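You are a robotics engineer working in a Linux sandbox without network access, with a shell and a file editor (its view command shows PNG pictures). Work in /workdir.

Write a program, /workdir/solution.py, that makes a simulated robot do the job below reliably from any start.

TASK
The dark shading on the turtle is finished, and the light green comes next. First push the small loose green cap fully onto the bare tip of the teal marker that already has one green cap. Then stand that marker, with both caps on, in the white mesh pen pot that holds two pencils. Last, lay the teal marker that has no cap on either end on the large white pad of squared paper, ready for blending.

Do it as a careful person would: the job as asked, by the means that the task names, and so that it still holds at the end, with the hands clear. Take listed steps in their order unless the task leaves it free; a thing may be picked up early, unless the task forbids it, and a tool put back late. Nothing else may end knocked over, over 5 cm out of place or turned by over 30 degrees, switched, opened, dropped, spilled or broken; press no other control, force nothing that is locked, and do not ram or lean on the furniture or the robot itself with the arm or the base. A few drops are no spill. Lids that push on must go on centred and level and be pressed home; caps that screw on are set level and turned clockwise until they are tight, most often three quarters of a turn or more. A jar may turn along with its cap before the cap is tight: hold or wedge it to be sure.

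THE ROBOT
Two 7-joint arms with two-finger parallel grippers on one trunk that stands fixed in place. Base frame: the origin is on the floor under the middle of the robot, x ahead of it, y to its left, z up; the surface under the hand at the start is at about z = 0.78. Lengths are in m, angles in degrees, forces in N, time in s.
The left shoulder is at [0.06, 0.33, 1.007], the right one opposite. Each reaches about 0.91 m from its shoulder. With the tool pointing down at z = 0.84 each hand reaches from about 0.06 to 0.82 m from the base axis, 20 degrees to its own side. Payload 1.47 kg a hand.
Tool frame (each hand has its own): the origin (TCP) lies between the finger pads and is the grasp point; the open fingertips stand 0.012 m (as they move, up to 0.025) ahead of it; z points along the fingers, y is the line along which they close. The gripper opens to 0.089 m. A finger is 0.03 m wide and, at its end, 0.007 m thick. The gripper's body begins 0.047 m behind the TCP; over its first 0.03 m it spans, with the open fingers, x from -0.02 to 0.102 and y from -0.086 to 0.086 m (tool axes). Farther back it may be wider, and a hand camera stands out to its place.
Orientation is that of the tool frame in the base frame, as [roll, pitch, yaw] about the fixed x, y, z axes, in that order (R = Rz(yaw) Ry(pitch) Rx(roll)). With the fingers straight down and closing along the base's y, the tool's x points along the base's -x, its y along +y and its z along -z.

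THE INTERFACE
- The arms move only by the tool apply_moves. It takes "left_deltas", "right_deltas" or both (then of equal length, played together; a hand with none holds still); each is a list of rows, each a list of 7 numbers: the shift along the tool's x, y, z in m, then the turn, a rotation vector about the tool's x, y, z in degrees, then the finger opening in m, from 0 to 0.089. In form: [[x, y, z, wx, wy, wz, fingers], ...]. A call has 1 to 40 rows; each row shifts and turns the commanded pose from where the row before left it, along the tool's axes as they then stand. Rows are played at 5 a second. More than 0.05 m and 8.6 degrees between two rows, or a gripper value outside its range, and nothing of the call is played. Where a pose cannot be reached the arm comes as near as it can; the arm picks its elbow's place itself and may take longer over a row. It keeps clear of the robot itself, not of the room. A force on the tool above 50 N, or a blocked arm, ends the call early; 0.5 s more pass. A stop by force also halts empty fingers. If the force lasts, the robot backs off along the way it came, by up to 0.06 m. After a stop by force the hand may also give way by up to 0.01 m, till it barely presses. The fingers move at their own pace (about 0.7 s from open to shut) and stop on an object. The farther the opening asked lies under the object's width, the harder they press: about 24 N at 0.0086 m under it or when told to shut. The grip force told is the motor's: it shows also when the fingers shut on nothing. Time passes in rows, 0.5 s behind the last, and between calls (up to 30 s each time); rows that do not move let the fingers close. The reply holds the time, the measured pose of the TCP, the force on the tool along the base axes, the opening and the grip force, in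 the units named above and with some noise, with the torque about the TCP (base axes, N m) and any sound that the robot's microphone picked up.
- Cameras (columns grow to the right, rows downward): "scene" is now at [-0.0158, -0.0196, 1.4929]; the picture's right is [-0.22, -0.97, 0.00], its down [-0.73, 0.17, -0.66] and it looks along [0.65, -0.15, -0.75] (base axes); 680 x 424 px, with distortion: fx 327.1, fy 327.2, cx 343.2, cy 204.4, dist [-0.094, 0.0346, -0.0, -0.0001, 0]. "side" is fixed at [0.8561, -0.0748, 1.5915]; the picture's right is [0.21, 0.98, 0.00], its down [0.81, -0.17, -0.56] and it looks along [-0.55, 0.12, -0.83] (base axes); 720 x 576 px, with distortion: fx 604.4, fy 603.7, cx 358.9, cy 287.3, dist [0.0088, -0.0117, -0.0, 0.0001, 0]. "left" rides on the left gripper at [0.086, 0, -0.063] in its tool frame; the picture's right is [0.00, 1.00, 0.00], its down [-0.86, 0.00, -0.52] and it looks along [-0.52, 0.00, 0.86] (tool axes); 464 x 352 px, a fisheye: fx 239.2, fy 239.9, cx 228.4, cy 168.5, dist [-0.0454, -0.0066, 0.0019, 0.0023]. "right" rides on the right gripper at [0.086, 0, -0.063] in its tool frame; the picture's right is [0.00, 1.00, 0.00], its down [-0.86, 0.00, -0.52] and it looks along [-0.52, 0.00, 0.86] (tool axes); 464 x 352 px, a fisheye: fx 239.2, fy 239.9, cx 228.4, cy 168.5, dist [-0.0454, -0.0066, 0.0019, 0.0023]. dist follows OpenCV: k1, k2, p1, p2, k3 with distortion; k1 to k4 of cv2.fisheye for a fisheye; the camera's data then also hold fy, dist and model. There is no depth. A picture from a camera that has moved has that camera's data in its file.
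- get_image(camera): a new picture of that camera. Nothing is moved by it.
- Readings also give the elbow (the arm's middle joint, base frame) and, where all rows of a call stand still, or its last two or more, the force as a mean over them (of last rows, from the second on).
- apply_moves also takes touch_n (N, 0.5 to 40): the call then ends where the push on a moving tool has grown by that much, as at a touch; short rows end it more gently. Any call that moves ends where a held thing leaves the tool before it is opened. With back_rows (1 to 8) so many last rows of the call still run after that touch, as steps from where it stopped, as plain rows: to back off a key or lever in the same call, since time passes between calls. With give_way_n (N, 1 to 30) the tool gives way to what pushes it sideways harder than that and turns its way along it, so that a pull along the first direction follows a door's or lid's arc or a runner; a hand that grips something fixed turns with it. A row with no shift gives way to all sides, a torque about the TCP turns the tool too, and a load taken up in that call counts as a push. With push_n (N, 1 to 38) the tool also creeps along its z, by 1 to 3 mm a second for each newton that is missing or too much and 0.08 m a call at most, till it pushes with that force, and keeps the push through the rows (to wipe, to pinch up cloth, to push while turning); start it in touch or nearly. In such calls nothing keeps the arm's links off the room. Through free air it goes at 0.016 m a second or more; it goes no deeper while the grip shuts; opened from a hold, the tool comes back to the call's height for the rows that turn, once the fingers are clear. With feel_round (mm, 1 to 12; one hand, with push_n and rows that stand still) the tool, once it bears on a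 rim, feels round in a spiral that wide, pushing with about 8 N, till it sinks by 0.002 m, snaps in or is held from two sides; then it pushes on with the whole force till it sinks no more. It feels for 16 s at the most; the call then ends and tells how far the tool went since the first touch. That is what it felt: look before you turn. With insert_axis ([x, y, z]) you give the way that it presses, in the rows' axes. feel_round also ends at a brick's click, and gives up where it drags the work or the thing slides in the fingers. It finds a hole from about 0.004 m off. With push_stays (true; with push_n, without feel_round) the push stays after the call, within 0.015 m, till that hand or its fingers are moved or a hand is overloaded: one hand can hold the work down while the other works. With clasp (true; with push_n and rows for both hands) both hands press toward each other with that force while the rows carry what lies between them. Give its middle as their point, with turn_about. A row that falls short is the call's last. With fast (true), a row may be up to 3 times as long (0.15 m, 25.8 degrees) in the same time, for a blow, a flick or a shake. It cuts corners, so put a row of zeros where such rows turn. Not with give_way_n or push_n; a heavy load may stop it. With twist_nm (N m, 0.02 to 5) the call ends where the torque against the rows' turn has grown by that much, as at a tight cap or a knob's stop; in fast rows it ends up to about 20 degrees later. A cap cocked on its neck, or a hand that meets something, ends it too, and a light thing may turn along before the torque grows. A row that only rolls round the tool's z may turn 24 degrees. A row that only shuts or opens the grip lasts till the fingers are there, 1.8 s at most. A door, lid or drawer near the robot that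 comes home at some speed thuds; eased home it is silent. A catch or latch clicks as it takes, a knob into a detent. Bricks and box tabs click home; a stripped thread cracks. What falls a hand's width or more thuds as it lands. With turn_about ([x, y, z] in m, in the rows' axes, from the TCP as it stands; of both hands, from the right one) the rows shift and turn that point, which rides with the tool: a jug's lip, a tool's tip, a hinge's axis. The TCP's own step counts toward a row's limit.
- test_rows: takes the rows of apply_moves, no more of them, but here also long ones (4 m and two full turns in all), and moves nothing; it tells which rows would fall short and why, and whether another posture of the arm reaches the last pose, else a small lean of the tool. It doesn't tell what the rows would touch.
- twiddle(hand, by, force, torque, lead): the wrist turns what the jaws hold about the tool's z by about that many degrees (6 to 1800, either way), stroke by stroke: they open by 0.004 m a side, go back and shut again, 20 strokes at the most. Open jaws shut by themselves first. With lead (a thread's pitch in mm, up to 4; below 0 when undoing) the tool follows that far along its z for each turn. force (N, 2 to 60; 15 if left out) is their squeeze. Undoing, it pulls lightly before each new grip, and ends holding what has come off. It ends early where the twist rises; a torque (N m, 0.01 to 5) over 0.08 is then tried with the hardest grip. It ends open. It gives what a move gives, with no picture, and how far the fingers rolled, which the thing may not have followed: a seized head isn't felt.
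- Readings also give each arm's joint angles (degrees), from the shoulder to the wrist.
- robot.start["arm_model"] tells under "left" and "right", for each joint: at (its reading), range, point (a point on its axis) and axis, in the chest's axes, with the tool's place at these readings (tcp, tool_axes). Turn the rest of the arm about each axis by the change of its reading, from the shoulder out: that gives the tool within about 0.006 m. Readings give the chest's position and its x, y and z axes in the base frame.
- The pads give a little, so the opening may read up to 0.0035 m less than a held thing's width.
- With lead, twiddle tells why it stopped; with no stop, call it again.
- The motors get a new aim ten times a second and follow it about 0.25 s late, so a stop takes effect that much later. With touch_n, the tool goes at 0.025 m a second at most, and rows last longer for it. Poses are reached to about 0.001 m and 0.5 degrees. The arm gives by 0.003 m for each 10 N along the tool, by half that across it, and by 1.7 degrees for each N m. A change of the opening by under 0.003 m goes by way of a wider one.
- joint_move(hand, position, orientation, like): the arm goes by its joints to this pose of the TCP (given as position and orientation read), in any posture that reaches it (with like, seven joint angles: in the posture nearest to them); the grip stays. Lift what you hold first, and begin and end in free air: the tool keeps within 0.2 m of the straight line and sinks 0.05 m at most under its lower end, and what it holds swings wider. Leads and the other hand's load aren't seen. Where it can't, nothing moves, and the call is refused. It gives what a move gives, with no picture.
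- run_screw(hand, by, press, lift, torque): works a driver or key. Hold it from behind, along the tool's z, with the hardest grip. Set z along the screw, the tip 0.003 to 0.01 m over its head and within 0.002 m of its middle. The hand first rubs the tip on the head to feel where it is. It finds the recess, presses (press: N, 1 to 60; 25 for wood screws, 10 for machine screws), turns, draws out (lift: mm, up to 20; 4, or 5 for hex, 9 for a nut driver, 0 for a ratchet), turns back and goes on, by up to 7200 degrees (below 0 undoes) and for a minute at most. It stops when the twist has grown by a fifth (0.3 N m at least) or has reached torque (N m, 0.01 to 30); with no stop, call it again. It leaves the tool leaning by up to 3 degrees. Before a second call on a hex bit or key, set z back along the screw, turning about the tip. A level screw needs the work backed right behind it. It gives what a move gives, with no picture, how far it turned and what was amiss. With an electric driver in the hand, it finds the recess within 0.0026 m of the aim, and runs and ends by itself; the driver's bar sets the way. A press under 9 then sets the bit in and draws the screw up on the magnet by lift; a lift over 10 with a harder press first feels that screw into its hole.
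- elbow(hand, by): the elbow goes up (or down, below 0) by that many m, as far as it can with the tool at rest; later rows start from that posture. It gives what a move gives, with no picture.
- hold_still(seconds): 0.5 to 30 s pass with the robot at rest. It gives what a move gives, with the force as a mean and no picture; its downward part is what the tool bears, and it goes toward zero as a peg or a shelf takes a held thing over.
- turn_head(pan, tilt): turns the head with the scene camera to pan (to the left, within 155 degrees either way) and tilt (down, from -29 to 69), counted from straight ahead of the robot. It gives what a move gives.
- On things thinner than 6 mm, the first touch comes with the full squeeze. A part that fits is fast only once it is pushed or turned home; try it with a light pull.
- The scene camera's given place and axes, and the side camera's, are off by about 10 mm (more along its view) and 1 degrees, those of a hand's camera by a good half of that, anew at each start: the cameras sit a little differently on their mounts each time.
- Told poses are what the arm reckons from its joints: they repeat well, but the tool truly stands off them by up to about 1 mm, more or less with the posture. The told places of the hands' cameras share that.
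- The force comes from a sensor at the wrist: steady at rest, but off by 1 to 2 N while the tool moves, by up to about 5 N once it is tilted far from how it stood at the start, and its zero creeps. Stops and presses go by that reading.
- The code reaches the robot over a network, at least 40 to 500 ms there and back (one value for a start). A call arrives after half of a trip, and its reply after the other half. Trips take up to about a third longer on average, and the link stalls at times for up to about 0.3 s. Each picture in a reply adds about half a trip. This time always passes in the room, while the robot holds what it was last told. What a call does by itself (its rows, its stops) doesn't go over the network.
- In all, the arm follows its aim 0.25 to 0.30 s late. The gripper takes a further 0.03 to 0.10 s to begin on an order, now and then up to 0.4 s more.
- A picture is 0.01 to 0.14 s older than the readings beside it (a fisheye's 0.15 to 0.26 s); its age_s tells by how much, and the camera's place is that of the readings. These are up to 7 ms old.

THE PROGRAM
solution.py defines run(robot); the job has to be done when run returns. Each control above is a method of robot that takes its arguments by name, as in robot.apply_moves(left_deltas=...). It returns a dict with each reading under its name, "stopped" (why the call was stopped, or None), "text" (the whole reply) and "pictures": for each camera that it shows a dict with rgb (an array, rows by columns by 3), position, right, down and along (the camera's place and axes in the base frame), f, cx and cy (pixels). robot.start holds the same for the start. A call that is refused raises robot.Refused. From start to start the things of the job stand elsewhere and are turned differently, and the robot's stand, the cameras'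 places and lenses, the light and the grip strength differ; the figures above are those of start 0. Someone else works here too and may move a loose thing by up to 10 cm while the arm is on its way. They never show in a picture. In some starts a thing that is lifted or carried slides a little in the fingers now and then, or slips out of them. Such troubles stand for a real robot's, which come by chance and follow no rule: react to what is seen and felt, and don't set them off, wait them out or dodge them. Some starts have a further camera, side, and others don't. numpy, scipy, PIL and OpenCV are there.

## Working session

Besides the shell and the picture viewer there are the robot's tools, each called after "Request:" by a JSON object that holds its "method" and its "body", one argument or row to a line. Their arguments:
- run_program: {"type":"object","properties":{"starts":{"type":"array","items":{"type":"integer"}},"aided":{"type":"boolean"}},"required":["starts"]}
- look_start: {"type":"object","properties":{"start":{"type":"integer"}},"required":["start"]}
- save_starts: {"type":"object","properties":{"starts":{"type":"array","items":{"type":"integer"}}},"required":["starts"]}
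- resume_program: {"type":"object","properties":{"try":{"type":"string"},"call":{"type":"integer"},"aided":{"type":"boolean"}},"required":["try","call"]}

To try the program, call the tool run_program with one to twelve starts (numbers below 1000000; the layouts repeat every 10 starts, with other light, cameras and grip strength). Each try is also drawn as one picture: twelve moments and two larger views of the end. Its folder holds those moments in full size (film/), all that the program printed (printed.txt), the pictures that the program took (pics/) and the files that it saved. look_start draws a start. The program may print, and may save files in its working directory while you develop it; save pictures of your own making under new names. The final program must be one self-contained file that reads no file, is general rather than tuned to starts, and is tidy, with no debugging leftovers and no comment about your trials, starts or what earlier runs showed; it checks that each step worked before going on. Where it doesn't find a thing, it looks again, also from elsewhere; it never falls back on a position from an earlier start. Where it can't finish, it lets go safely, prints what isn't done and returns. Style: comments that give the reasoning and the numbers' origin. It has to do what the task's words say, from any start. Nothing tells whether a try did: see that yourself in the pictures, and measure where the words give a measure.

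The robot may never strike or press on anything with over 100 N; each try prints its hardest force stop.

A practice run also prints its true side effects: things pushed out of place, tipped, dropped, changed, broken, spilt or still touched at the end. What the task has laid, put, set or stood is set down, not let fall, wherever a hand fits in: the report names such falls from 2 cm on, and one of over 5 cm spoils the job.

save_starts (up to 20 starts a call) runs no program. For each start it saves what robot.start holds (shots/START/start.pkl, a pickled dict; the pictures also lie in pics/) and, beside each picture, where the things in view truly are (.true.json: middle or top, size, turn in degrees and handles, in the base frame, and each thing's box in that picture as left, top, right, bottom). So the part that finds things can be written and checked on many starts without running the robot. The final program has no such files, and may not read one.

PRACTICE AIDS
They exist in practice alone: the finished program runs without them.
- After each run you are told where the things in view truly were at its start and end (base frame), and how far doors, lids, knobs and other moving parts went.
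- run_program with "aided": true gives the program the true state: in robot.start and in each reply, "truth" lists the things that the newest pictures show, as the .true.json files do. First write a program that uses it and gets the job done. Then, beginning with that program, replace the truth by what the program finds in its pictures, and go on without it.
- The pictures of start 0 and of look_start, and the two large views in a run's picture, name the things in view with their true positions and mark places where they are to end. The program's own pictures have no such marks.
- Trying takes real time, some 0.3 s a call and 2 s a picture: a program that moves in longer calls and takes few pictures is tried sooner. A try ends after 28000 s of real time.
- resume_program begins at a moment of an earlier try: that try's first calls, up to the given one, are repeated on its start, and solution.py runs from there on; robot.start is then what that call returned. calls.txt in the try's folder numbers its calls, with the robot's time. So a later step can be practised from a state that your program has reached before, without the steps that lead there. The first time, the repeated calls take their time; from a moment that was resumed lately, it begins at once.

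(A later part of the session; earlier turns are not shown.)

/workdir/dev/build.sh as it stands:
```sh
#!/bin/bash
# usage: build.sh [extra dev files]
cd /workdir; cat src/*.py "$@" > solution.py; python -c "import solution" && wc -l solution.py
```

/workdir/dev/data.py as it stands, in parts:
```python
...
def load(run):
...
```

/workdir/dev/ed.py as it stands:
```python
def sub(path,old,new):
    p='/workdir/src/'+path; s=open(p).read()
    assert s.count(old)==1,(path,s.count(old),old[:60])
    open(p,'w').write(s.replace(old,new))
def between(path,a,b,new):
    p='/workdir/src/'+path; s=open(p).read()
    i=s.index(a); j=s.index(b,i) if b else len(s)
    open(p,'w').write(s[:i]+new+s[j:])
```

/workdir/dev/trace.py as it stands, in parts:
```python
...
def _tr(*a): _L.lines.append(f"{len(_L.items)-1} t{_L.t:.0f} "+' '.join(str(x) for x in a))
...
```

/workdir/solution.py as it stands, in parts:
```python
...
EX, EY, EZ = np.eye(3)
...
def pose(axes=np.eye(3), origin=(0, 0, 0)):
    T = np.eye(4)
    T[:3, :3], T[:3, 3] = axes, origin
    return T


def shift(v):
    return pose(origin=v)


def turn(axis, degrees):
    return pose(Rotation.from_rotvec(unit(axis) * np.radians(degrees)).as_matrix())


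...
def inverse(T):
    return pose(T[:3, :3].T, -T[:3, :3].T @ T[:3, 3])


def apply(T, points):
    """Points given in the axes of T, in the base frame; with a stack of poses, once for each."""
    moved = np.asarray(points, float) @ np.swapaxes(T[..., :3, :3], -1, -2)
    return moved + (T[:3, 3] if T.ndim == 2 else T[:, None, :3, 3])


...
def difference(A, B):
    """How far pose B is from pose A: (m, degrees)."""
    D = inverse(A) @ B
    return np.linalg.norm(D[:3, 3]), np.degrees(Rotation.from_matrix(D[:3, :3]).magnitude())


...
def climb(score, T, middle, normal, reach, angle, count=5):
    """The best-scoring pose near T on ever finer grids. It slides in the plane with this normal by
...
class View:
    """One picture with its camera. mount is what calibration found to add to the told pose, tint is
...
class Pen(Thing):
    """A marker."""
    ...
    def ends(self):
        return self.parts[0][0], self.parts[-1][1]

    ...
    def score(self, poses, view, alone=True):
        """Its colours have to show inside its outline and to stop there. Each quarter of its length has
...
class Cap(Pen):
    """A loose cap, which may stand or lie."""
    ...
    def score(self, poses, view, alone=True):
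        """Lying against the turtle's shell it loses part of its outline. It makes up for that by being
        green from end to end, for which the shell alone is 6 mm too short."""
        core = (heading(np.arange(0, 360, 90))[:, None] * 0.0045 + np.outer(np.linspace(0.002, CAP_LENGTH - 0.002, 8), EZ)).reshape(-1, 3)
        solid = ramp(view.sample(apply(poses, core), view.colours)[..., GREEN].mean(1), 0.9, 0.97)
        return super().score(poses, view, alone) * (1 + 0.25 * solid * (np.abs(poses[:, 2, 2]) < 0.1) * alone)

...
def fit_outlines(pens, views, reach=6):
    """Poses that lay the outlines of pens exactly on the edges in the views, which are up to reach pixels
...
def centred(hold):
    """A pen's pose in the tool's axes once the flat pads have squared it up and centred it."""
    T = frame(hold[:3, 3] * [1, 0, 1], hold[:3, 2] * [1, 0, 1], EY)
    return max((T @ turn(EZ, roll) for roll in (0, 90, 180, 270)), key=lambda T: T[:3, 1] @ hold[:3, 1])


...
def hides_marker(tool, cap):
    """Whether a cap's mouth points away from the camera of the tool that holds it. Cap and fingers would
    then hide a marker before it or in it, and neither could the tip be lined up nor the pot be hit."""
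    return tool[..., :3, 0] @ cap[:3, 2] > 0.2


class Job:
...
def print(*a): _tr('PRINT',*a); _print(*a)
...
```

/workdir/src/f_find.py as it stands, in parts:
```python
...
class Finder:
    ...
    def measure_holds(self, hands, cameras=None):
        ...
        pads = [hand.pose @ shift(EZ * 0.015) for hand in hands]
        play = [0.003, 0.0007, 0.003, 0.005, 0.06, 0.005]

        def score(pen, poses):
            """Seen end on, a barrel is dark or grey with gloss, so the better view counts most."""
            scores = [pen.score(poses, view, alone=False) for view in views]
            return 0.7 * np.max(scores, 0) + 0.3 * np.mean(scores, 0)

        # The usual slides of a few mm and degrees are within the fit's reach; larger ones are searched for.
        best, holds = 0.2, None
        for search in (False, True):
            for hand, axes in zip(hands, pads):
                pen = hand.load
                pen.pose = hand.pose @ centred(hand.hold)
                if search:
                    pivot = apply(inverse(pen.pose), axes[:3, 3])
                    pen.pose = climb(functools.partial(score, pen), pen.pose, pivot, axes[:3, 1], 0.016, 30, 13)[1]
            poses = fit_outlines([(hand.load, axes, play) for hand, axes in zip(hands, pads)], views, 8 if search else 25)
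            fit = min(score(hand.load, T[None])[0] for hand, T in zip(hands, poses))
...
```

```bash
cd /workdir && cat /tmp/own0.txt /tmp/own1.txt | grep -v " M3 " | sort -k3,3 -k8,8n | awk '{print}' | cut -c1-105 | head -40
cat > /tmp/own2.py <<'EOF'
import sys,pickle,glob,numpy as np
sys.path.insert(0,'/workdir')
import solution as S
from solution import *
from builtins import print
play=[0.003, 0.0007, 0.003, 0.005, 0.06, 0.005]
files=sorted(glob.glob('/workdir/dev/rec/019*.pkl')+glob.glob('/workdir/dev/rec/020*.pkl')+glob.glob('/workdir/dev/rec/021_start128.pkl'))[int(sys.argv[1])::2]
out=[]
for f in files:
    R=pickle.load(open(f,'rb')); n=0
    for k,r in enumerate(R):
        h=r['hands'][r['hand']]
        if not r['loads'] or not h['load']: continue
        if (k+1<len(R) and R[k+1]['loads'] and R[k+1]['i']==r['i']+1) or (R[k-1]['loads'] and R[k-1]['i']==r['i']-1): continue
        if h['load']=='M' and h['hold'][0,2]>0.2: continue
        v=View(r['pic'],r['mount'],r['tint'],r['screens'])
        pen=Pen('m',h['parts']); axes=h['pose']@shift(EZ*0.015); sc=lambda P:pen.score(P,v,alone=False); P0=h['pose']@h['hold']
        for deg,sl in ((0,0),(6,0),(-6,0),(12,0),(-12,0),(24,0),(-24,0),(0,0.006),(0,-0.006),(0,0.012),(0,-0.012)):
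            hold=shift(EZ*0.015)@turn(EY,deg)@shift(-EZ*0.015)@h['hold']@shift(EZ*sl); row=[h['load'],deg,sl]
            for search in (False,True):
                pen.pose=h['pose']@centred(hold)
                if search:
                    pivot=apply(inverse(pen.pose),axes[:3,3]); _,pen.pose=climb(sc,pen.pose,pivot,axes[:3,1],0.016,30,13)
                T,=fit_outlines([(pen,axes,play)],[v],8 if search else 25)
                d=apply(inverse(P0)@T,EZ*pen.ends[0])-EZ*pen.ends[0]
                row+=[sc(T[None])[0],np.hypot(*d[:2])*1e3,abs(d[2])*1e3]
            out.append(row)
pickle.dump(out,open(f'/tmp/own2_{sys.argv[1]}.pkl','wb'))
EOF
(python /tmp/own2.py 0 & python /tmp/own2.py 1; wait); python - <<'EOF'
import pickle,numpy as np
D=pickle.load(open('/tmp/own2_0.pkl','rb'))+pickle.load(open('/tmp/own2_1.pkl','rb'))
for L in 'MB':
  for key in sorted({(r[1],r[2]) for r in D}):
    A=np.array([r[3:] for r in D if r[0]==L and (r[1],r[2])==key])
    q=lambda c,f='%.2f':'/'.join(f%x for x in np.percentile(A[:,c],[0,50,100]))
    print(L,key,len(A),'first',q(0),'lat',q(1,'%.0f'),'ax',q(2,'%.0f'),'| search',q(3),'lat',q(4,'%.0f'),'ax',q(5,'%.0f'))
EOF
```

```text
014_start3 79 B7 th 90 prior 0.67 | 0.82 0.3d 3.6mm | 0.81 0.5d 4.3mm
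015_start11 90 B7 th 90 prior 0.74 | 0.76 1.4d 1.1mm | 0.78 0.3d 3.0mm
015_start12 81 B7 th -90 prior 0.79 | 0.78 1.8d 2.2mm | 0.79 22.5d 43.6mm
015_start15 80 B7 th -90 prior 0.73 | 0.73 1.2d 2.9mm | 0.72 1.5d 3.9mm
015_start16 100 B7 th 90 prior 0.83 | 0.82 1.2d 5.3mm | 0.82 1.1d 5.2mm
015_start17 83 B7 th 90 prior 0.86 | 0.89 1.2d 0.9mm | 0.89 0.5d 2.1mm
015_start18 146 B7 th 90 prior 0.73 | 0.78 1.4d 1.9mm | 0.78 1.1d 1.1mm
015_start19 78 B7 th 90 prior 0.90 | 0.87 0.2d 2.1mm | 0.87 0.2d 2.0mm
019_start100 83 B7 th 90 prior 0.86 | 0.85 0.2d 4.6mm | 0.85 0.3d 4.7mm
019_start101 80 B7 th -90 prior 0.64 | 0.72 0.1d 1.4mm | 0.71 0.9d 1.7mm
019_start102 85 B7 th 90 prior 0.72 | 0.83 0.3d 4.7mm | 0.82 0.1d 5.9mm
019_start103 81 B7 th -90 prior 0.73 | 0.75 0.4d 0.8mm | 0.78 1.3d 1.7mm
019_start104 76 B7 th -90 prior 0.75 | 0.76 0.7d 0.7mm | 0.76 1.0d 0.6mm
019_start105 80 B7 th 90 prior 0.78 | 0.79 0.3d 0.4mm | 0.80 0.4d 1.2mm
019_start106 115 B7 th -90 prior 0.79 | 0.74 0.1d 1.3mm | 0.77 1.0d 0.9mm
019_start107 82 B7 th 90 prior 0.85 | 0.90 1.7d 1.6mm | 0.90 0.7d 1.8mm
019_start108 79 B7 th 90 prior 0.77 | 0.88 1.5d 2.7mm | 0.89 0.6d 0.6mm
019_start109 79 B7 th 90 prior 0.83 | 0.80 0.5d 0.5mm | 0.80 0.3d 1.3mm
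020_start110 78 B7 th 90 prior 0.82 | 0.88 1.5d 2.0mm | 0.88 1.3d 1.5mm
020_start113 86 B7 th -90 prior 0.81 | 0.77 0.4d 1.4mm | 0.78 0.3d 1.3mm
020_start116 83 B7 th -90 prior 0.81 | 0.83 0.6d 2.5mm | 0.83 0.6d 2.6mm
020_start117 79 B7 th 90 prior 0.77 | 0.76 1.7d 1.5mm | 0.83 0.4d 3.1mm
020_start118 85 B7 th 90 prior 0.86 | 0.86 2.4d 4.8mm | 0.87 2.2d 3.9mm
020_start126 82 B7 th 90 prior 0.90 | 0.87 0.2d 1.4mm | 0.87 0.4d 0.9mm
021_start118 111 B7 th 90 prior 0.85 | 0.85 1.4d 2.7mm | 0.85 1.4d 2.7mm
021_start128 114 B7 th -90 prior 0.79 | 0.81 1.4d 1.7mm | 0.81 1.3d 2.5mm
021_start138 95 B7 th 90 prior 0.86 | 0.88 1.4d 2.3mm | 0.88 1.0d 0.9mm
021_start148 204 B7 th -90 prior 0.77 | 0.77 1.0d 1.0mm | 0.77 2.9d 6.7mm
021_start148 124 C1 th -38 prior 0.60 | 0.94 1.8d 4.8mm | 0.97 8.4d 9.7mm
021_start148 118 M5 th -108 prior 0.77 | 0.77 4.0d 2.9mm | 0.77 4.1d 2.8mm
M (-24, 0) 17 first 0.28/0.46/0.62 lat 17/48/80 ax 1/9/25 | search 0.41/0.65/0.79 lat 0/4/118 ax 1/7/58
M (-12, 0) 17 first 0.35/0.62/0.69 lat 0/2/43 ax 0/2/6 | search 0.55/0.64/0.77 lat 0/3/40 ax 0/3/30
M (-6, 0) 17 first 0.54/0.63/0.74 lat 0/1/3 ax 0/1/3 | search 0.55/0.66/0.79 lat 0/2/10 ax 0/2/19
M (0, -0.012) 17 first 0.44/0.63/0.78 lat 0/3/13 ax 0/8/18 | search 0.54/0.64/0.79 lat 0/2/9 ax 1/2/22
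M (0, -0.006) 17 first 0.55/0.64/0.74 lat 0/1/7 ax 0/1/10 | search 0.54/0.66/0.79 lat 0/2/8 ax 0/2/24
M (0, 0) 17 first 0.56/0.63/0.74 lat 0/1/2 ax 0/1/3 | search 0.54/0.65/0.79 lat 0/2/8 ax 1/2/22
M (0, 0.006) 17 first 0.51/0.61/0.73 lat 0/1/3 ax 0/1/6 | search 0.54/0.64/0.79 lat 0/2/8 ax 0/1/21
M (0, 0.012) 17 first 0.50/0.58/0.74 lat 0/1/7 ax 0/2/7 | search 0.54/0.65/0.76 lat 0/2/38 ax 0/3/20
M (6, 0) 17 first 0.40/0.62/0.73 lat 0/1/30 ax 0/1/4 | search 0.54/0.65/0.79 lat 0/3/38 ax 0/7/21
M (12, 0) 17 first 0.27/0.50/0.68 lat 1/9/42 ax 0/1/10 | search 0.56/0.67/0.79 lat 0/3/41 ax 0/3/28
M (24, 0) 17 first 0.21/0.41/0.54 lat 15/51/62 ax 0/10/18 | search 0.55/0.66/0.79 lat 0/2/10 ax 0/2/19
B (-24, 0) 17 first 0.62/0.70/0.83 lat 11/19/30 ax 1/3/6 | search 0.71/0.82/0.90 lat 1/2/6 ax 0/0/1
B (-12, 0) 17 first 0.70/0.82/0.91 lat 0/3/8 ax 0/0/1 | search 0.71/0.82/0.91 lat 1/2/6 ax 0/1/1
B (-6, 0) 17 first 0.72/0.81/0.90 lat 1/1/4 ax 0/0/1 | search 0.71/0.82/0.90 lat 1/2/6 ax 0/0/1
B (0, -0.012) 17 first 0.63/0.68/0.82 lat 0/3/6 ax 7/10/12 | search 0.71/0.82/0.91 lat 0/2/7 ax 0/0/1
B (0, -0.006) 17 first 0.72/0.81/0.90 lat 0/2/5 ax 0/1/1 | search 0.71/0.82/0.91 lat 1/2/7 ax 0/0/2
B (0, 0) 17 first 0.72/0.81/0.90 lat 0/1/5 ax 0/1/1 | search 0.71/0.82/0.90 lat 1/1/6 ax 0/0/1
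B (0, 0.006) 17 first 0.63/0.82/0.90 lat 0/2/5 ax 0/0/8 | search 0.71/0.82/0.91 lat 1/2/7 ax 0/1/5
B (0, 0.012) 17 first 0.59/0.67/0.75 lat 0/5/9 ax 10/11/13 | search 0.71/0.82/0.90 lat 1/2/7 ax 0/0/1
B (6, 0) 17 first 0.72/0.81/0.90 lat 1/2/5 ax 0/0/1 | search 0.71/0.82/0.90 lat 1/2/6 ax 0/0/1
B (12, 0) 17 first 0.69/0.80/0.90 lat 1/3/8 ax 0/1/1 | search 0.71/0.82/0.91 lat 0/2/6 ax 0/1/1
B (24, 0) 17 first 0.55/0.66/0.85 lat 11/22/30 ax 0/4/7 | search 0.71/0.82/0.90 lat 1/2/6 ax 0/0/1
```

```bash
cd /workdir && cat dev/faults.py dev/f1.py | cut -c1-220; grep -n "best + 0.05" -B3 -A6 src/f_find.py
```

```text
# development only: forced drops and shifted beliefs, chosen by the start's readings
_FAULT={}
def _plan(robot):
    seed=int(abs(sum(robot.start['left_position'])+sum(robot.start['right_position'])*7)*1e4)
    return np.random.default_rng(seed+_SALT)
_move=Rig.move
def _drop_move(self,paths,step=ROW_SHIFT):
    for hand,path in paths.items():
        if hand.load and len(path)>4:
            k=_key(hand.load)+('2' if 'snap' in self.heard and _key(hand.load)=='M' else '')
            if _FAULT.get('drop')==k:
                _FAULT['drop']=None; n=max(1,int(len(path)*_FAULT['at'])); _move(self,{hand:path[:n]},step)
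                _tr('PRINT FAULT drop',k,_mm(hand.load.pose[:3,3],0))
                self.robot.apply_moves(**{hand.name+'_deltas':[[0]*6+[0.03]]*3})
                return _move(self,{hand:path[n-1:]},step)
    return _move(self,paths,step)
Rig.move=_drop_move
def _shifted(th):
    if _FAULT.get('shift')==_key(th) and th.pose is not None:
        _FAULT['shift']=None; d=heading(_FAULT['dir'])*_FAULT['far']; th.pose=shift(d)@th.pose; th.views=[]; _tr('PRINT FAULT shift',_key(th),_mm(d,0))
_pu=Job.pick_up
def _pick(self,hand,pen,then=()): _shifted(pen); return _pu(self,hand,pen,then)
Job.pick_up=_pick
_tk=Job.take
def _take(self,pen,then):
    h=_tk(self,pen,then); _shifted(self.pot if pen is self.marker else self.pad); return h
Job.take=_take
_run2=run
def run(robot):
    g=_plan(robot); _FAULT.update(drop=g.choice(_DROPS),at=g.uniform(0.1,0.9),shift=g.choice(_SHIFTS),dir=g.uniform(0,360),far=g.uniform(0.02,0.1))
    _run2(robot)
_SALT=0; _DROPS=['C','C','C','M','M2','B']; _SHIFTS=['C','C','M','B','pad','pot']
179-                    pen.pose = climb(functools.partial(score, pen), pen.pose, pivot, axes[:3, 1], 0.016, 30, 13)[1]
180-            poses = fit_outlines([(hand.load, axes, play) for hand, axes in zip(hands, pads)], views, 8 if search else 25)
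181-            fit = min(score(hand.load, T[None])[0] for hand, T in zip(hands, poses))
182:            if fit > best + 0.05:
183-                best, holds = fit, [inverse(hand.pose) @ T for hand, T in zip(hands, poses)]
184-                if fit > 0.5:
185-                    break
186-        for hand, hold in zip(hands, holds or [hand.hold for hand in hands]):
187-            hand.load.pose, hand.hold = hand.pose @ hold, hold
188-        return holds is not None
```

```bash
cd /workdir && cat > /tmp/two.py <<'EOF'
import sys,pickle,glob,numpy as np,functools
sys.path.insert(0,'/workdir')
import solution as S
from solution import *
from builtins import print
play=[0.003, 0.0007, 0.003, 0.005, 0.06, 0.005]
files=sorted(glob.glob('/workdir/dev/rec/*.pkl'))[int(sys.argv[1])::2]
for f in files:
    R=pickle.load(open(f,'rb')); n=0
    for k,r in enumerate(R[:-1]):
        if not (r['loads'] and R[k+1]['loads'] and R[k+1]['i']==r['i']+1): continue
        H=[h for h in r['hands'].values() if h['load']]
        if len(H)==2:
            n+=1
            if n>2: continue
        views=[View(x['pic'],x['mount'],x['tint'],x['screens']) for x in (r,R[k+1])]
        pens=[Cap('c') if h['load']=='C' else Pen('m',h['parts']) for h in H]; pads=[h['pose']@shift(EZ*0.015) for h in H]
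        def score(pen,P):
            sc=[pen.score(P,v,alone=False) for v in views]; return 0.7*np.max(sc,0)+0.3*np.mean(sc,0)
        c=[h for h in H if h['load']=='C' or len(H)==1][0]
        s=f"{f[17:-4]} {r['i']} n{len(H)} th {np.degrees(np.arctan2(-c['hold'][0,2],-c['hold'][2,2])):.0f}"; res=[]
        for search in (False,True):
            for pen,h,axes in zip(pens,H,pads):
                pen.pose=h['pose']@centred(h['hold'])
                if search:
                    pivot=apply(inverse(pen.pose),axes[:3,3]); _,pen.pose=climb(functools.partial(score,pen),pen.pose,pivot,axes[:3,1],0.016,30,13)
            Ts=fit_outlines([(p,a,play) for p,a in zip(pens,pads)],views,8 if search else 25); res.append(Ts)
            s+=f" | {min(score(p,T[None])[0] for p,T in zip(pens,Ts)):.2f}"
        s+=' apart '+' '.join('%.1fmm %.1fd'%(difference(a,b)[0]*1e3,difference(a,b)[1]) for a,b in zip(*res))
        print(s,flush=True)
EOF
(python /tmp/two.py 0 > /tmp/two0.txt &  python /tmp/two.py 1 > /tmp/two1.txt; wait); cat /tmp/two?.txt | wc -l; cat /tmp/two?.txt | sort -k7,7n | head -28
```

```text
90
019_start101 44 n2 th -0 | 0.53 | 0.74 apart 0.3mm 0.0d 3.7mm 24.3d
021_start148 49 n2 th -36 | 0.59 | 0.64 apart 12.9mm 2.6d 0.3mm 1.0d
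015_start18 47 n2 th -30 | 0.60 | 0.61 apart 0.4mm 0.3d 1.5mm 0.3d
020_start118 51 n2 th -41 | 0.60 | 0.62 apart 4.5mm 2.4d 0.3mm 0.3d
019_start109 43 n2 th 0 | 0.61 | 0.78 apart 0.2mm 0.2d 6.2mm 19.5d
020_start116 49 n2 th 0 | 0.61 | 0.78 apart 0.2mm 0.0d 1.3mm 20.3d
021_start138 49 n2 th -37 | 0.62 | 0.68 apart 1.2mm 0.4d 0.2mm 0.2d
015_start11 51 n2 th 2 | 0.63 | 0.69 apart 5.9mm 0.5d 0.7mm 0.5d
021_start148 46 n2 th -35 | 0.63 | 0.71 apart 7.0mm 4.8d 0.5mm 6.8d
019_start100 45 n2 th -0 | 0.64 | 0.82 apart 0.1mm 0.0d 13.9mm 14.6d
021_start118 52 n2 th -37 | 0.64 | 0.64 apart 0.0mm 0.1d 0.3mm 0.4d
015_start18 50 n2 th -30 | 0.66 | 0.67 apart 1.1mm 0.4d 1.8mm 2.2d
020_start118 48 n2 th -45 | 0.66 | 0.60 apart 9.3mm 6.5d 0.5mm 0.1d
015_start19 47 n2 th -0 | 0.68 | 0.68 apart 0.3mm 0.0d 0.5mm 1.8d
019_start106 81 n2 th 0 | 0.68 | 0.69 apart 0.5mm 0.2d 1.1mm 2.1d
020_start118 61 n1 th -42 | 0.68 | 0.68 apart 0.6mm 0.3d
021_start118 49 n2 th -35 | 0.68 | 0.68 apart 0.4mm 0.1d 1.3mm 9.5d
017_start46 59 n2 th 1 | 0.69 | 0.72 apart 0.3mm 0.2d 9.3mm 5.0d
015_start11 48 n2 th 0 | 0.70 | 0.69 apart 0.3mm 0.1d 0.3mm 1.9d
015_start16 61 n2 th 0 | 0.70 | 0.70 apart 0.2mm 0.1d 1.1mm 19.7d
015_start19 44 n2 th -0 | 0.70 | 0.69 apart 0.4mm 0.1d 0.5mm 8.3d
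019_start106 84 n2 th 0 | 0.70 | 0.70 apart 0.2mm 0.1d 0.1mm 0.2d
014_start3 44 n2 th -0 | 0.71 | 0.78 apart 0.1mm 0.0d 1.3mm 16.1d
015_start12 45 n2 th -0 | 0.71 | 0.71 apart 0.3mm 0.1d 0.8mm 17.5d
015_start16 64 n2 th -1 | 0.72 | 0.73 apart 0.2mm 0.0d 0.2mm 0.4d
015_start17 45 n2 th 0 | 0.72 | 0.75 apart 0.2mm 0.1d 14.7mm 7.7d
015_start17 58 n1 th 1 | 0.72 | 0.73 apart 0.4mm 0.1d
019_start103 47 n2 th -6 | 0.72 | 0.72 apart 0.1mm 0.0d 0.1mm 0.6d
```

```bash
cd /workdir/dev && python - <<'EOF'
from ed import sub
sub('f_find.py','''        # The usual slides of a few mm and degrees are within the fit's reach; larger ones are searched for.
        best, holds = 0.2, None
''','''        # Slides of a few mm and degrees are within the fit's reach, and a right fit scores over 0.5. Larger ones
        # are searched for only if need be: by sliding glossy parts out of sight, a search can gain 0.1 for nothing.
        best, holds = 0.15, None
''')
sub('f_find.py','if fit > best + 0.05:','if fit > best + 0.1:')
sub('f_find.py','                if fit > 0.5:\n','                if fit > 0.45:\n')
EOF
cat > f2.py <<'EOF'
# development only: the first grasp of the cap (and the first after a drop) is one that hides the marker
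_SALT=3; _DROPS=['C','none']; _SHIFTS=['none']
_POOR=[2]
_gr=Job.grasps
def _grasps(self,pen):
    poses,cost=_gr(self,pen)
    if pen is self.cap and _POOR[0]>0 and _POOR[0]==(2 if abs(pen.pose[2,2])>0.7 else _POOR[0]):
        cost=cost-11*hides_marker(poses,pen.pose)
    return poses,cost
Job.grasps=_grasps
_pu2=Job.pick_up
def _pick2(self,hand,pen,then=()):
    standing=pen is self.cap and pen.pose is not None and abs(pen.pose[2,2])>0.7
    _pu2(self,hand,pen,then)
    if pen is self.cap:
        _tr('PRINT cap held at',round(np.degrees(np.arctan2(-hand.hold[0,2],-hand.hold[2,2]))))
        _POOR[0]=1 if standing and _POOR[0] else 0
Job.pick_up=_pick2
EOF
cd /workdir; dev/build.sh dev/trace.py; cp solution.py dev/sol_022.py
```

```text
1817 solution.py
```

Request:
{"method": "run_program", "body": {
  "starts": [118,128,138,148],
  "aided": true
}}

```text
start 118: the program ran to its end; ended at 224 s after 90 calls; force stops 0; side effects: none; picture: runs/022_start118/film.png
truly, at the start (base frame, m): dark green marker middle [0.722, 0.178, 0.786], turned -126.0 degrees; pen pot top [0.497, -0.145, 0.784], turned 6.0 degrees; light green marker middle [0.46, 0.115, 0.786], turned 0.0 degrees; grid paper pad middle [0.696, -0.008, 0.782], turned -92.0 degrees; pencil middle [0.514, -0.149, 0.857], turned 6.0 degrees; pencil middle [0.513, -0.138, 0.857], turned 6.0 degrees; white card panel middle [0.648, -0.295, 0.78], its own corners [[0.58, -0.25, 0.78], [0.583, -0.345, 0.78], [0.716, -0.34, 0.78], [0.713, -0.245, 0.78]], 100% lying open; pen pot middle [0.497, -0.145, 0.829], turned 6.0 degrees; green card strip middle [0.64, -0.41, 0.78], its own corners [[0.588, -0.375, 0.78], [0.583, -0.435, 0.78], [0.692, -0.445, 0.78], [0.697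, -0.385, 0.78]], 100% lying open; dark green brush tip cap middle [0.52, -0.08, 0.797], turned -90.0 degrees; square punch ram middle [0.828, -0.3, 0.814], slid to -0.0 (shut 0.0, open 0.008); square punch lever middle [0.854, -0.3, 0.833], turned to -0.0 degrees (shut 0.0, open 20.0); spray button middle [0.63, 0.575, 0.892], slid to -0.0 (shut 0.0, open 0.006); square punch middle [0.855, -0.3, 0.803], turned -90.0 degrees; stamp cleaner spray middle [0.63, 0.575, 0.83], turned -90.0 degrees; gift box lid middle [0.625, 0.74, 0.816], turned -84.0 degrees
truly, at the end (base frame, m): dark green marker middle [0.501, -0.169, 0.878], turned 96.0 degrees; pen pot top [0.497, -0.145, 0.784], turned 6.0 degrees; light green marker middle [0.647, -0.009, 0.79], turned 32.0 degrees; grid paper pad middle [0.696, -0.008, 0.782], turned -92.0 degrees; spray button middle [0.63, 0.575, 0.892], slid to -0.0 (shut 0.0, open 0.006); stamp cleaner spray middle [0.63, 0.575, 0.83], turned -90.0 degrees; dotted embossing plate middle [0.625, -0.575, 0.783], turned -88.0 degrees; gift box lid middle [0.625, 0.74, 0.816], turned -84.0 degrees; stamp scrubber middle [0.625, 0.44, 0.786], turned -88.0 degrees; gift box middle [0.625, 0.74, 0.8], turned -84.0 degrees
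truly, parts that move: square punch ram slides from 0 (shut) to 8 (open) mm: -0 at the start, -0 to -0 on the way, -0 at the end; square punch lever turns from 0 (shut) to 20 (open) degrees: -0 at the start, -0 to -0 on the way, -0 at the end; spray button slides from 0 (shut) to 6 (open) mm: -0 at the start, -0 to -0 on the way, -0 at the end; turtle stamp case lid turns from 0 (shut) to 178 (open) degrees: -0 at the start, -0 to -0 on the way, -0 at the end
The job is done.

start 128: the program ran to its end; ended at 211 s after 89 calls; force stops 0; side effects: none; picture: runs/022_start128/film.png
truly, at the start (base frame, m): dark green marker middle [0.722, 0.178, 0.786], turned -126.0 degrees; pen pot top [0.497, -0.145, 0.784], turned 6.0 degrees; light green marker middle [0.46, 0.115, 0.786], turned 0.0 degrees; grid paper pad middle [0.696, -0.008, 0.782], turned -92.0 degrees; pencil middle [0.513, -0.138, 0.857], turned 6.0 degrees; pencil middle [0.514, -0.149, 0.857], turned 6.0 degrees; pen pot middle [0.497, -0.145, 0.829], turned 6.0 degrees; dark green brush tip cap middle [0.52, -0.08, 0.797], turned -90.0 degrees; spray button middle [0.63, 0.575, 0.892], slid to -0.0 (shut 0.0, open 0.006); stamp cleaner spray middle [0.63, 0.575, 0.83], turned -90.0 degrees; white card panel middle [0.648, -0.295, 0.78], its own corners [[0.58, -0.25, 0.78], [0.583, -0.345, 0.78], [0.716, -0.34, 0.78], [0.713, -0.245, 0.78]], 100% lying open; gift box lid middle [0.625, 0.74, 0.816], turned -84.0 degrees; gift box middle [0.625, 0.74, 0.8], turned -84.0 degrees; turtle card strip middle [0.692, 0.025, 0.784], its own corners [[0.605, 0.092, 0.784], [0.724, -0.08, 0.784], [0.779, -0.042, 0.784], [0.66, 0.13, 0.784]], 100% lying open; stamp scrubber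 middle [0.625, 0.44, 0.786], turned -88.0 degrees; green card strip middle [0.64, -0.41, 0.78], its own corners [[0.588, -0.375, 0.78], [0.583, -0.435, 0.78], [0.692, -0.445, 0.78], [0.697, -0.385, 0.78]], 100% lying open
truly, at the end (base frame, m): dark green marker middle [0.501, -0.168, 0.878], turned 96.0 degrees; pen pot top [0.497, -0.145, 0.784], turned 6.0 degrees; light green marker middle [0.648, -0.014, 0.79], turned 34.0 degrees; grid paper pad middle [0.696, -0.008, 0.782], turned -92.0 degrees; spray button middle [0.63, 0.575, 0.892], slid to -0.0 (shut 0.0, open 0.006); stamp cleaner spray middle [0.63, 0.575, 0.83], turned -90.0 degrees; dotted embossing plate middle [0.625, -0.575, 0.783], turned -88.0 degrees; gift box lid middle [0.625, 0.74, 0.816], turned -84.0 degrees; stamp scrubber middle [0.625, 0.44, 0.786], turned -88.0 degrees; gift box middle [0.625, 0.74, 0.8], turned -84.0 degrees
truly, parts that move: spray button slides from 0 (shut) to 6 (open) mm: -0 at the start, -0 to -0 on the way, -0 at the end; square punch ram slides from 0 (shut) to 8 (open) mm: -0 at the start, -0 to -0 on the way, -0 at the end; square punch lever turns from 0 (shut) to 20 (open) degrees: -0 at the start, -0 to -0 on the way, -0 at the end; turtle stamp case lid turns from 0 (shut) to 178 (open) degrees: -0 at the start, -0 to -0 on the way, -0 at the end
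The job is done.

start 138: the program ran to its end; ended at 195 s after 89 calls; force stops 0; side effects: none; picture: runs/022_start138/film.png
truly, at the start (base frame, m): dark green marker middle [0.722, 0.178, 0.786], turned -126.0 degrees; pen pot top [0.497, -0.145, 0.784], turned 6.0 degrees; light green marker middle [0.46, 0.115, 0.786], turned 0.0 degrees; grid paper pad middle [0.696, -0.008, 0.782], turned -92.0 degrees; pencil middle [0.514, -0.149, 0.857], turned 6.0 degrees; pencil middle [0.513, -0.138, 0.857], turned 6.0 degrees; pen pot middle [0.497, -0.145, 0.829], turned 6.0 degrees; dark green brush tip cap middle [0.52, -0.08, 0.797], turned -90.0 degrees; spray button middle [0.63, 0.575, 0.892], slid to -0.0 (shut 0.0, open 0.006); white card panel middle [0.648, -0.295, 0.78], its own corners [[0.58, -0.25, 0.78], [0.583, -0.345, 0.78], [0.716, -0.34, 0.78], [0.713, -0.245, 0.78]], 100% lying open; stamp cleaner spray middle [0.63, 0.575, 0.83], turned -90.0 degrees; gift box lid middle [0.625, 0.74, 0.816], turned -84.0 degrees; green card strip middle [0.64, -0.41, 0.78], its own corners [[0.588, -0.375, 0.78], [0.583, -0.435, 0.78], [0.692, -0.445, 0.78], [0.697, -0.385, 0.78]], 100% lying open; gift box middle [0.625, 0.74, 0.8], turned -84.0 degrees; stamp scrubber middle [0.625, 0.44, 0.786], turned -88.0 degrees; turtle card strip middle [0.692, 0.025, 0.784], its own corners [[0.605, 0.092, 0.784], [0.724, -0.08, 0.784], [0.779, -0.042, 0.784], [0.66, 0.13, 0.784]], 100% lying open
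truly, at the end (base frame, m): dark green marker middle [0.491, -0.12, 0.878], turned 96.0 degrees; pen pot top [0.497, -0.145, 0.784], turned 6.0 degrees; light green marker middle [0.649, -0.014, 0.79], turned 38.0 degrees; grid paper pad middle [0.696, -0.008, 0.782], turned -92.0 degrees; spray button middle [0.63, 0.575, 0.892], slid to -0.0 (shut 0.0, open 0.006); stamp cleaner spray middle [0.63, 0.575, 0.83], turned -90.0 degrees; dotted embossing plate middle [0.625, -0.575, 0.783], turned -88.0 degrees; gift box lid middle [0.625, 0.74, 0.816], turned -84.0 degrees; stamp scrubber middle [0.625, 0.44, 0.786], turned -88.0 degrees; gift box middle [0.625, 0.74, 0.8], turned -84.0 degrees
truly, parts that move: spray button slides from 0 (shut) to 6 (open) mm: -0 at the start, -0 to -0 on the way, -0 at the end; square punch lever turns from 0 (shut) to 20 (open) degrees: -0 at the start, -0 to -0 on the way, -0 at the end; square punch ram slides from 0 (shut) to 8 (open) mm: -0 at the start, -0 to -0 on the way, -0 at the end; turtle stamp case lid turns from 0 (shut) to 178 (open) degrees: -0 at the start, -0 to -0 on the way, -0 at the end
The job is done.

start 148: the program ran to its end; ended at 196 s after 88 calls; force stops 0; side effects: none; picture: runs/022_start148/film.png
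truly, at the start (base frame, m): dark green marker middle [0.722, 0.178, 0.786], turned -126.0 degrees; pen pot top [0.497, -0.145, 0.784], turned 6.0 degrees; light green marker middle [0.46, 0.115, 0.786], turned 0.0 degrees; grid paper pad middle [0.696, -0.008, 0.782], turned -92.0 degrees; pencil middle [0.514, -0.149, 0.857], turned 6.0 degrees; pencil middle [0.513, -0.138, 0.857], turned 6.0 degrees; pen pot middle [0.497, -0.145, 0.829], turned 6.0 degrees; dark green brush tip cap middle [0.52, -0.08, 0.797], turned -90.0 degrees; spray button middle [0.63, 0.575, 0.892], slid to -0.0 (shut 0.0, open 0.006); white card panel middle [0.648, -0.295, 0.78], its own corners [[0.58, -0.25, 0.78], [0.583, -0.345, 0.78], [0.716, -0.34, 0.78], [0.713, -0.245, 0.78]], 100% lying open; stamp cleaner spray middle [0.63, 0.575, 0.83], turned -90.0 degrees; green card strip middle [0.64, -0.41, 0.78], its own corners [[0.588, -0.375, 0.78], [0.583, -0.435, 0.78], [0.692, -0.445, 0.78], [0.697, -0.385, 0.78]], 100% lying open; gift box lid middle [0.625, 0.74, 0.816], turned -84.0 degrees; gift box middle [0.625, 0.74, 0.8], turned -84.0 degrees; turtle card strip middle [0.692, 0.025, 0.784], its own corners [[0.605, 0.092, 0.784], [0.724, -0.08, 0.784], [0.779, -0.042, 0.784], [0.66, 0.13, 0.784]], 100% lying open
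truly, at the end (base frame, m): dark green marker middle [0.501, -0.17, 0.878], turned 95.0 degrees; pen pot top [0.497, -0.145, 0.784], turned 6.0 degrees; light green marker middle [0.65, -0.014, 0.79], turned 32.0 degrees; grid paper pad middle [0.696, -0.008, 0.782], turned -92.0 degrees; spray button middle [0.63, 0.575, 0.892], slid to -0.0 (shut 0.0, open 0.006); stamp cleaner spray middle [0.63, 0.575, 0.83], turned -90.0 degrees; dotted embossing plate middle [0.625, -0.575, 0.783], turned -88.0 degrees; gift box lid middle [0.625, 0.74, 0.816], turned -84.0 degrees; stamp scrubber middle [0.625, 0.44, 0.786], turned -88.0 degrees; gift box middle [0.625, 0.74, 0.8], turned -84.0 degrees
truly, parts that move: spray button slides from 0 (shut) to 6 (open) mm: -0 at the start, -0 to -0 on the way, -0 at the end; square punch ram slides from 0 (shut) to 8 (open) mm: -0 at the start, -0 to -0 on the way, -0 at the end; square punch lever turns from 0 (shut) to 20 (open) degrees: -0 at the start, -0 to -0 on the way, -0 at the end; turtle stamp case lid turns from 0 (shut) to 178 (open) degrees: -0 at the start, -0 to -0 on the way, -0 at the end
The job is done.
```

```bash
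cd /workdir && grep -h "hold\|feel right" runs/022_start148/trace.txt runs/022_start118/trace.txt | cut -c1-170; dev/build.sh dev/trace.py dev/faults.py dev/f2.py && cp solution.py dev/sol_023.py
```

```text
36 t81 feel right 3 False left 1.4  [0.2, 0.0, -0.1]
46 t98 hold  M slid[-0.3,0.4,0.3] -0.2d err[-1.2,0.2,-0.6] 0deg C slid[1.3,-0.7,2.2] -0.4d err[-1.2,0.7,-1.5] 148deg | miss[-0.8,0.2,58.7] 0.4d
49 t100 hold  M slid[-0.2,0.0,0.3] -0.1d err[-1.6,0.5,-0.7] 0deg C slid[-0.2,0.3,0.3] 0.9d err[-1.6,0.3,-0.7] 148deg | miss[-0.3,-0.8,35.1] 1.2d
51 t107 feel right 3 True left 2.8 gap [-0.2,-0.2,0.4] [0.4, -0.5, 0.2]
56 t114 hold  M slid[-0.8,0.7,-2.8] -0.4d err[-0.1,-1.1,0.9] 0deg
60 t127 hold  M slid[-1.9,-0.3,2.3] -1.0d err[0.7,-2.2,-2.9] 1deg
64 t141 feel right 2.5 True left 6.8  [-0.1, -0.2, 0.7]
74 t164 feel right 3 False left 0.5  [-0.1, -0.1, 0.2]
79 t170 hold  B slid[0.6,0.3,0.2] 1.1d err[0.7,-0.7,-1.1] 2deg
83 t183 feel right 2.5 True left 8.4  [0.2, 0.1, 0.5]
39 t99 feel right 3 False left 0.8  [0.2, -0.2, 0.4]
49 t118 hold  M slid[-0.3,0.0,-0.4] 0.8d err[0.2,0.1,0.1] 1deg C slid[0.3,0.5,-1.4] 0.2d err[0.2,-0.7,1.1] 147deg | miss[0.5,-0.9,61.2] 0.4d
52 t121 hold  M slid[-0.2,-0.1,0.3] 0.2d err[-0.2,0.1,-0.3] 0deg C slid[-1.2,-0.2,1.0] 1.8d err[1.5,0.1,0.0] 146deg | miss[0.3,0.4,34.7] 1.7d
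54 t128 feel right 3 True left 4.5 gap [0.3,0.3,0.8] [1.2, -1.2, 1.3]
59 t136 hold  M slid[0.4,-0.2,-0.2] -2.0d err[-0.1,-0.1,-0.8] 0deg
62 t148 hold  M slid[-5.4,0.0,6.8] 1.9d err[1.1,-5.4,-4.6] 2deg
66 t164 feel right 2.5 True left 4.3  [0.2, -0.2, 0.6]
76 t189 feel right 3 False left 0.5  [0.1, 0.0, 0.2]
81 t197 hold  B slid[1.0,-0.2,-2.3] 1.5d err[0.8,-1.8,1.6] 178deg
85 t210 feel right 2.5 True left 10.9  [-0.4, -0.3, 1.0]
1867 solution.py
```

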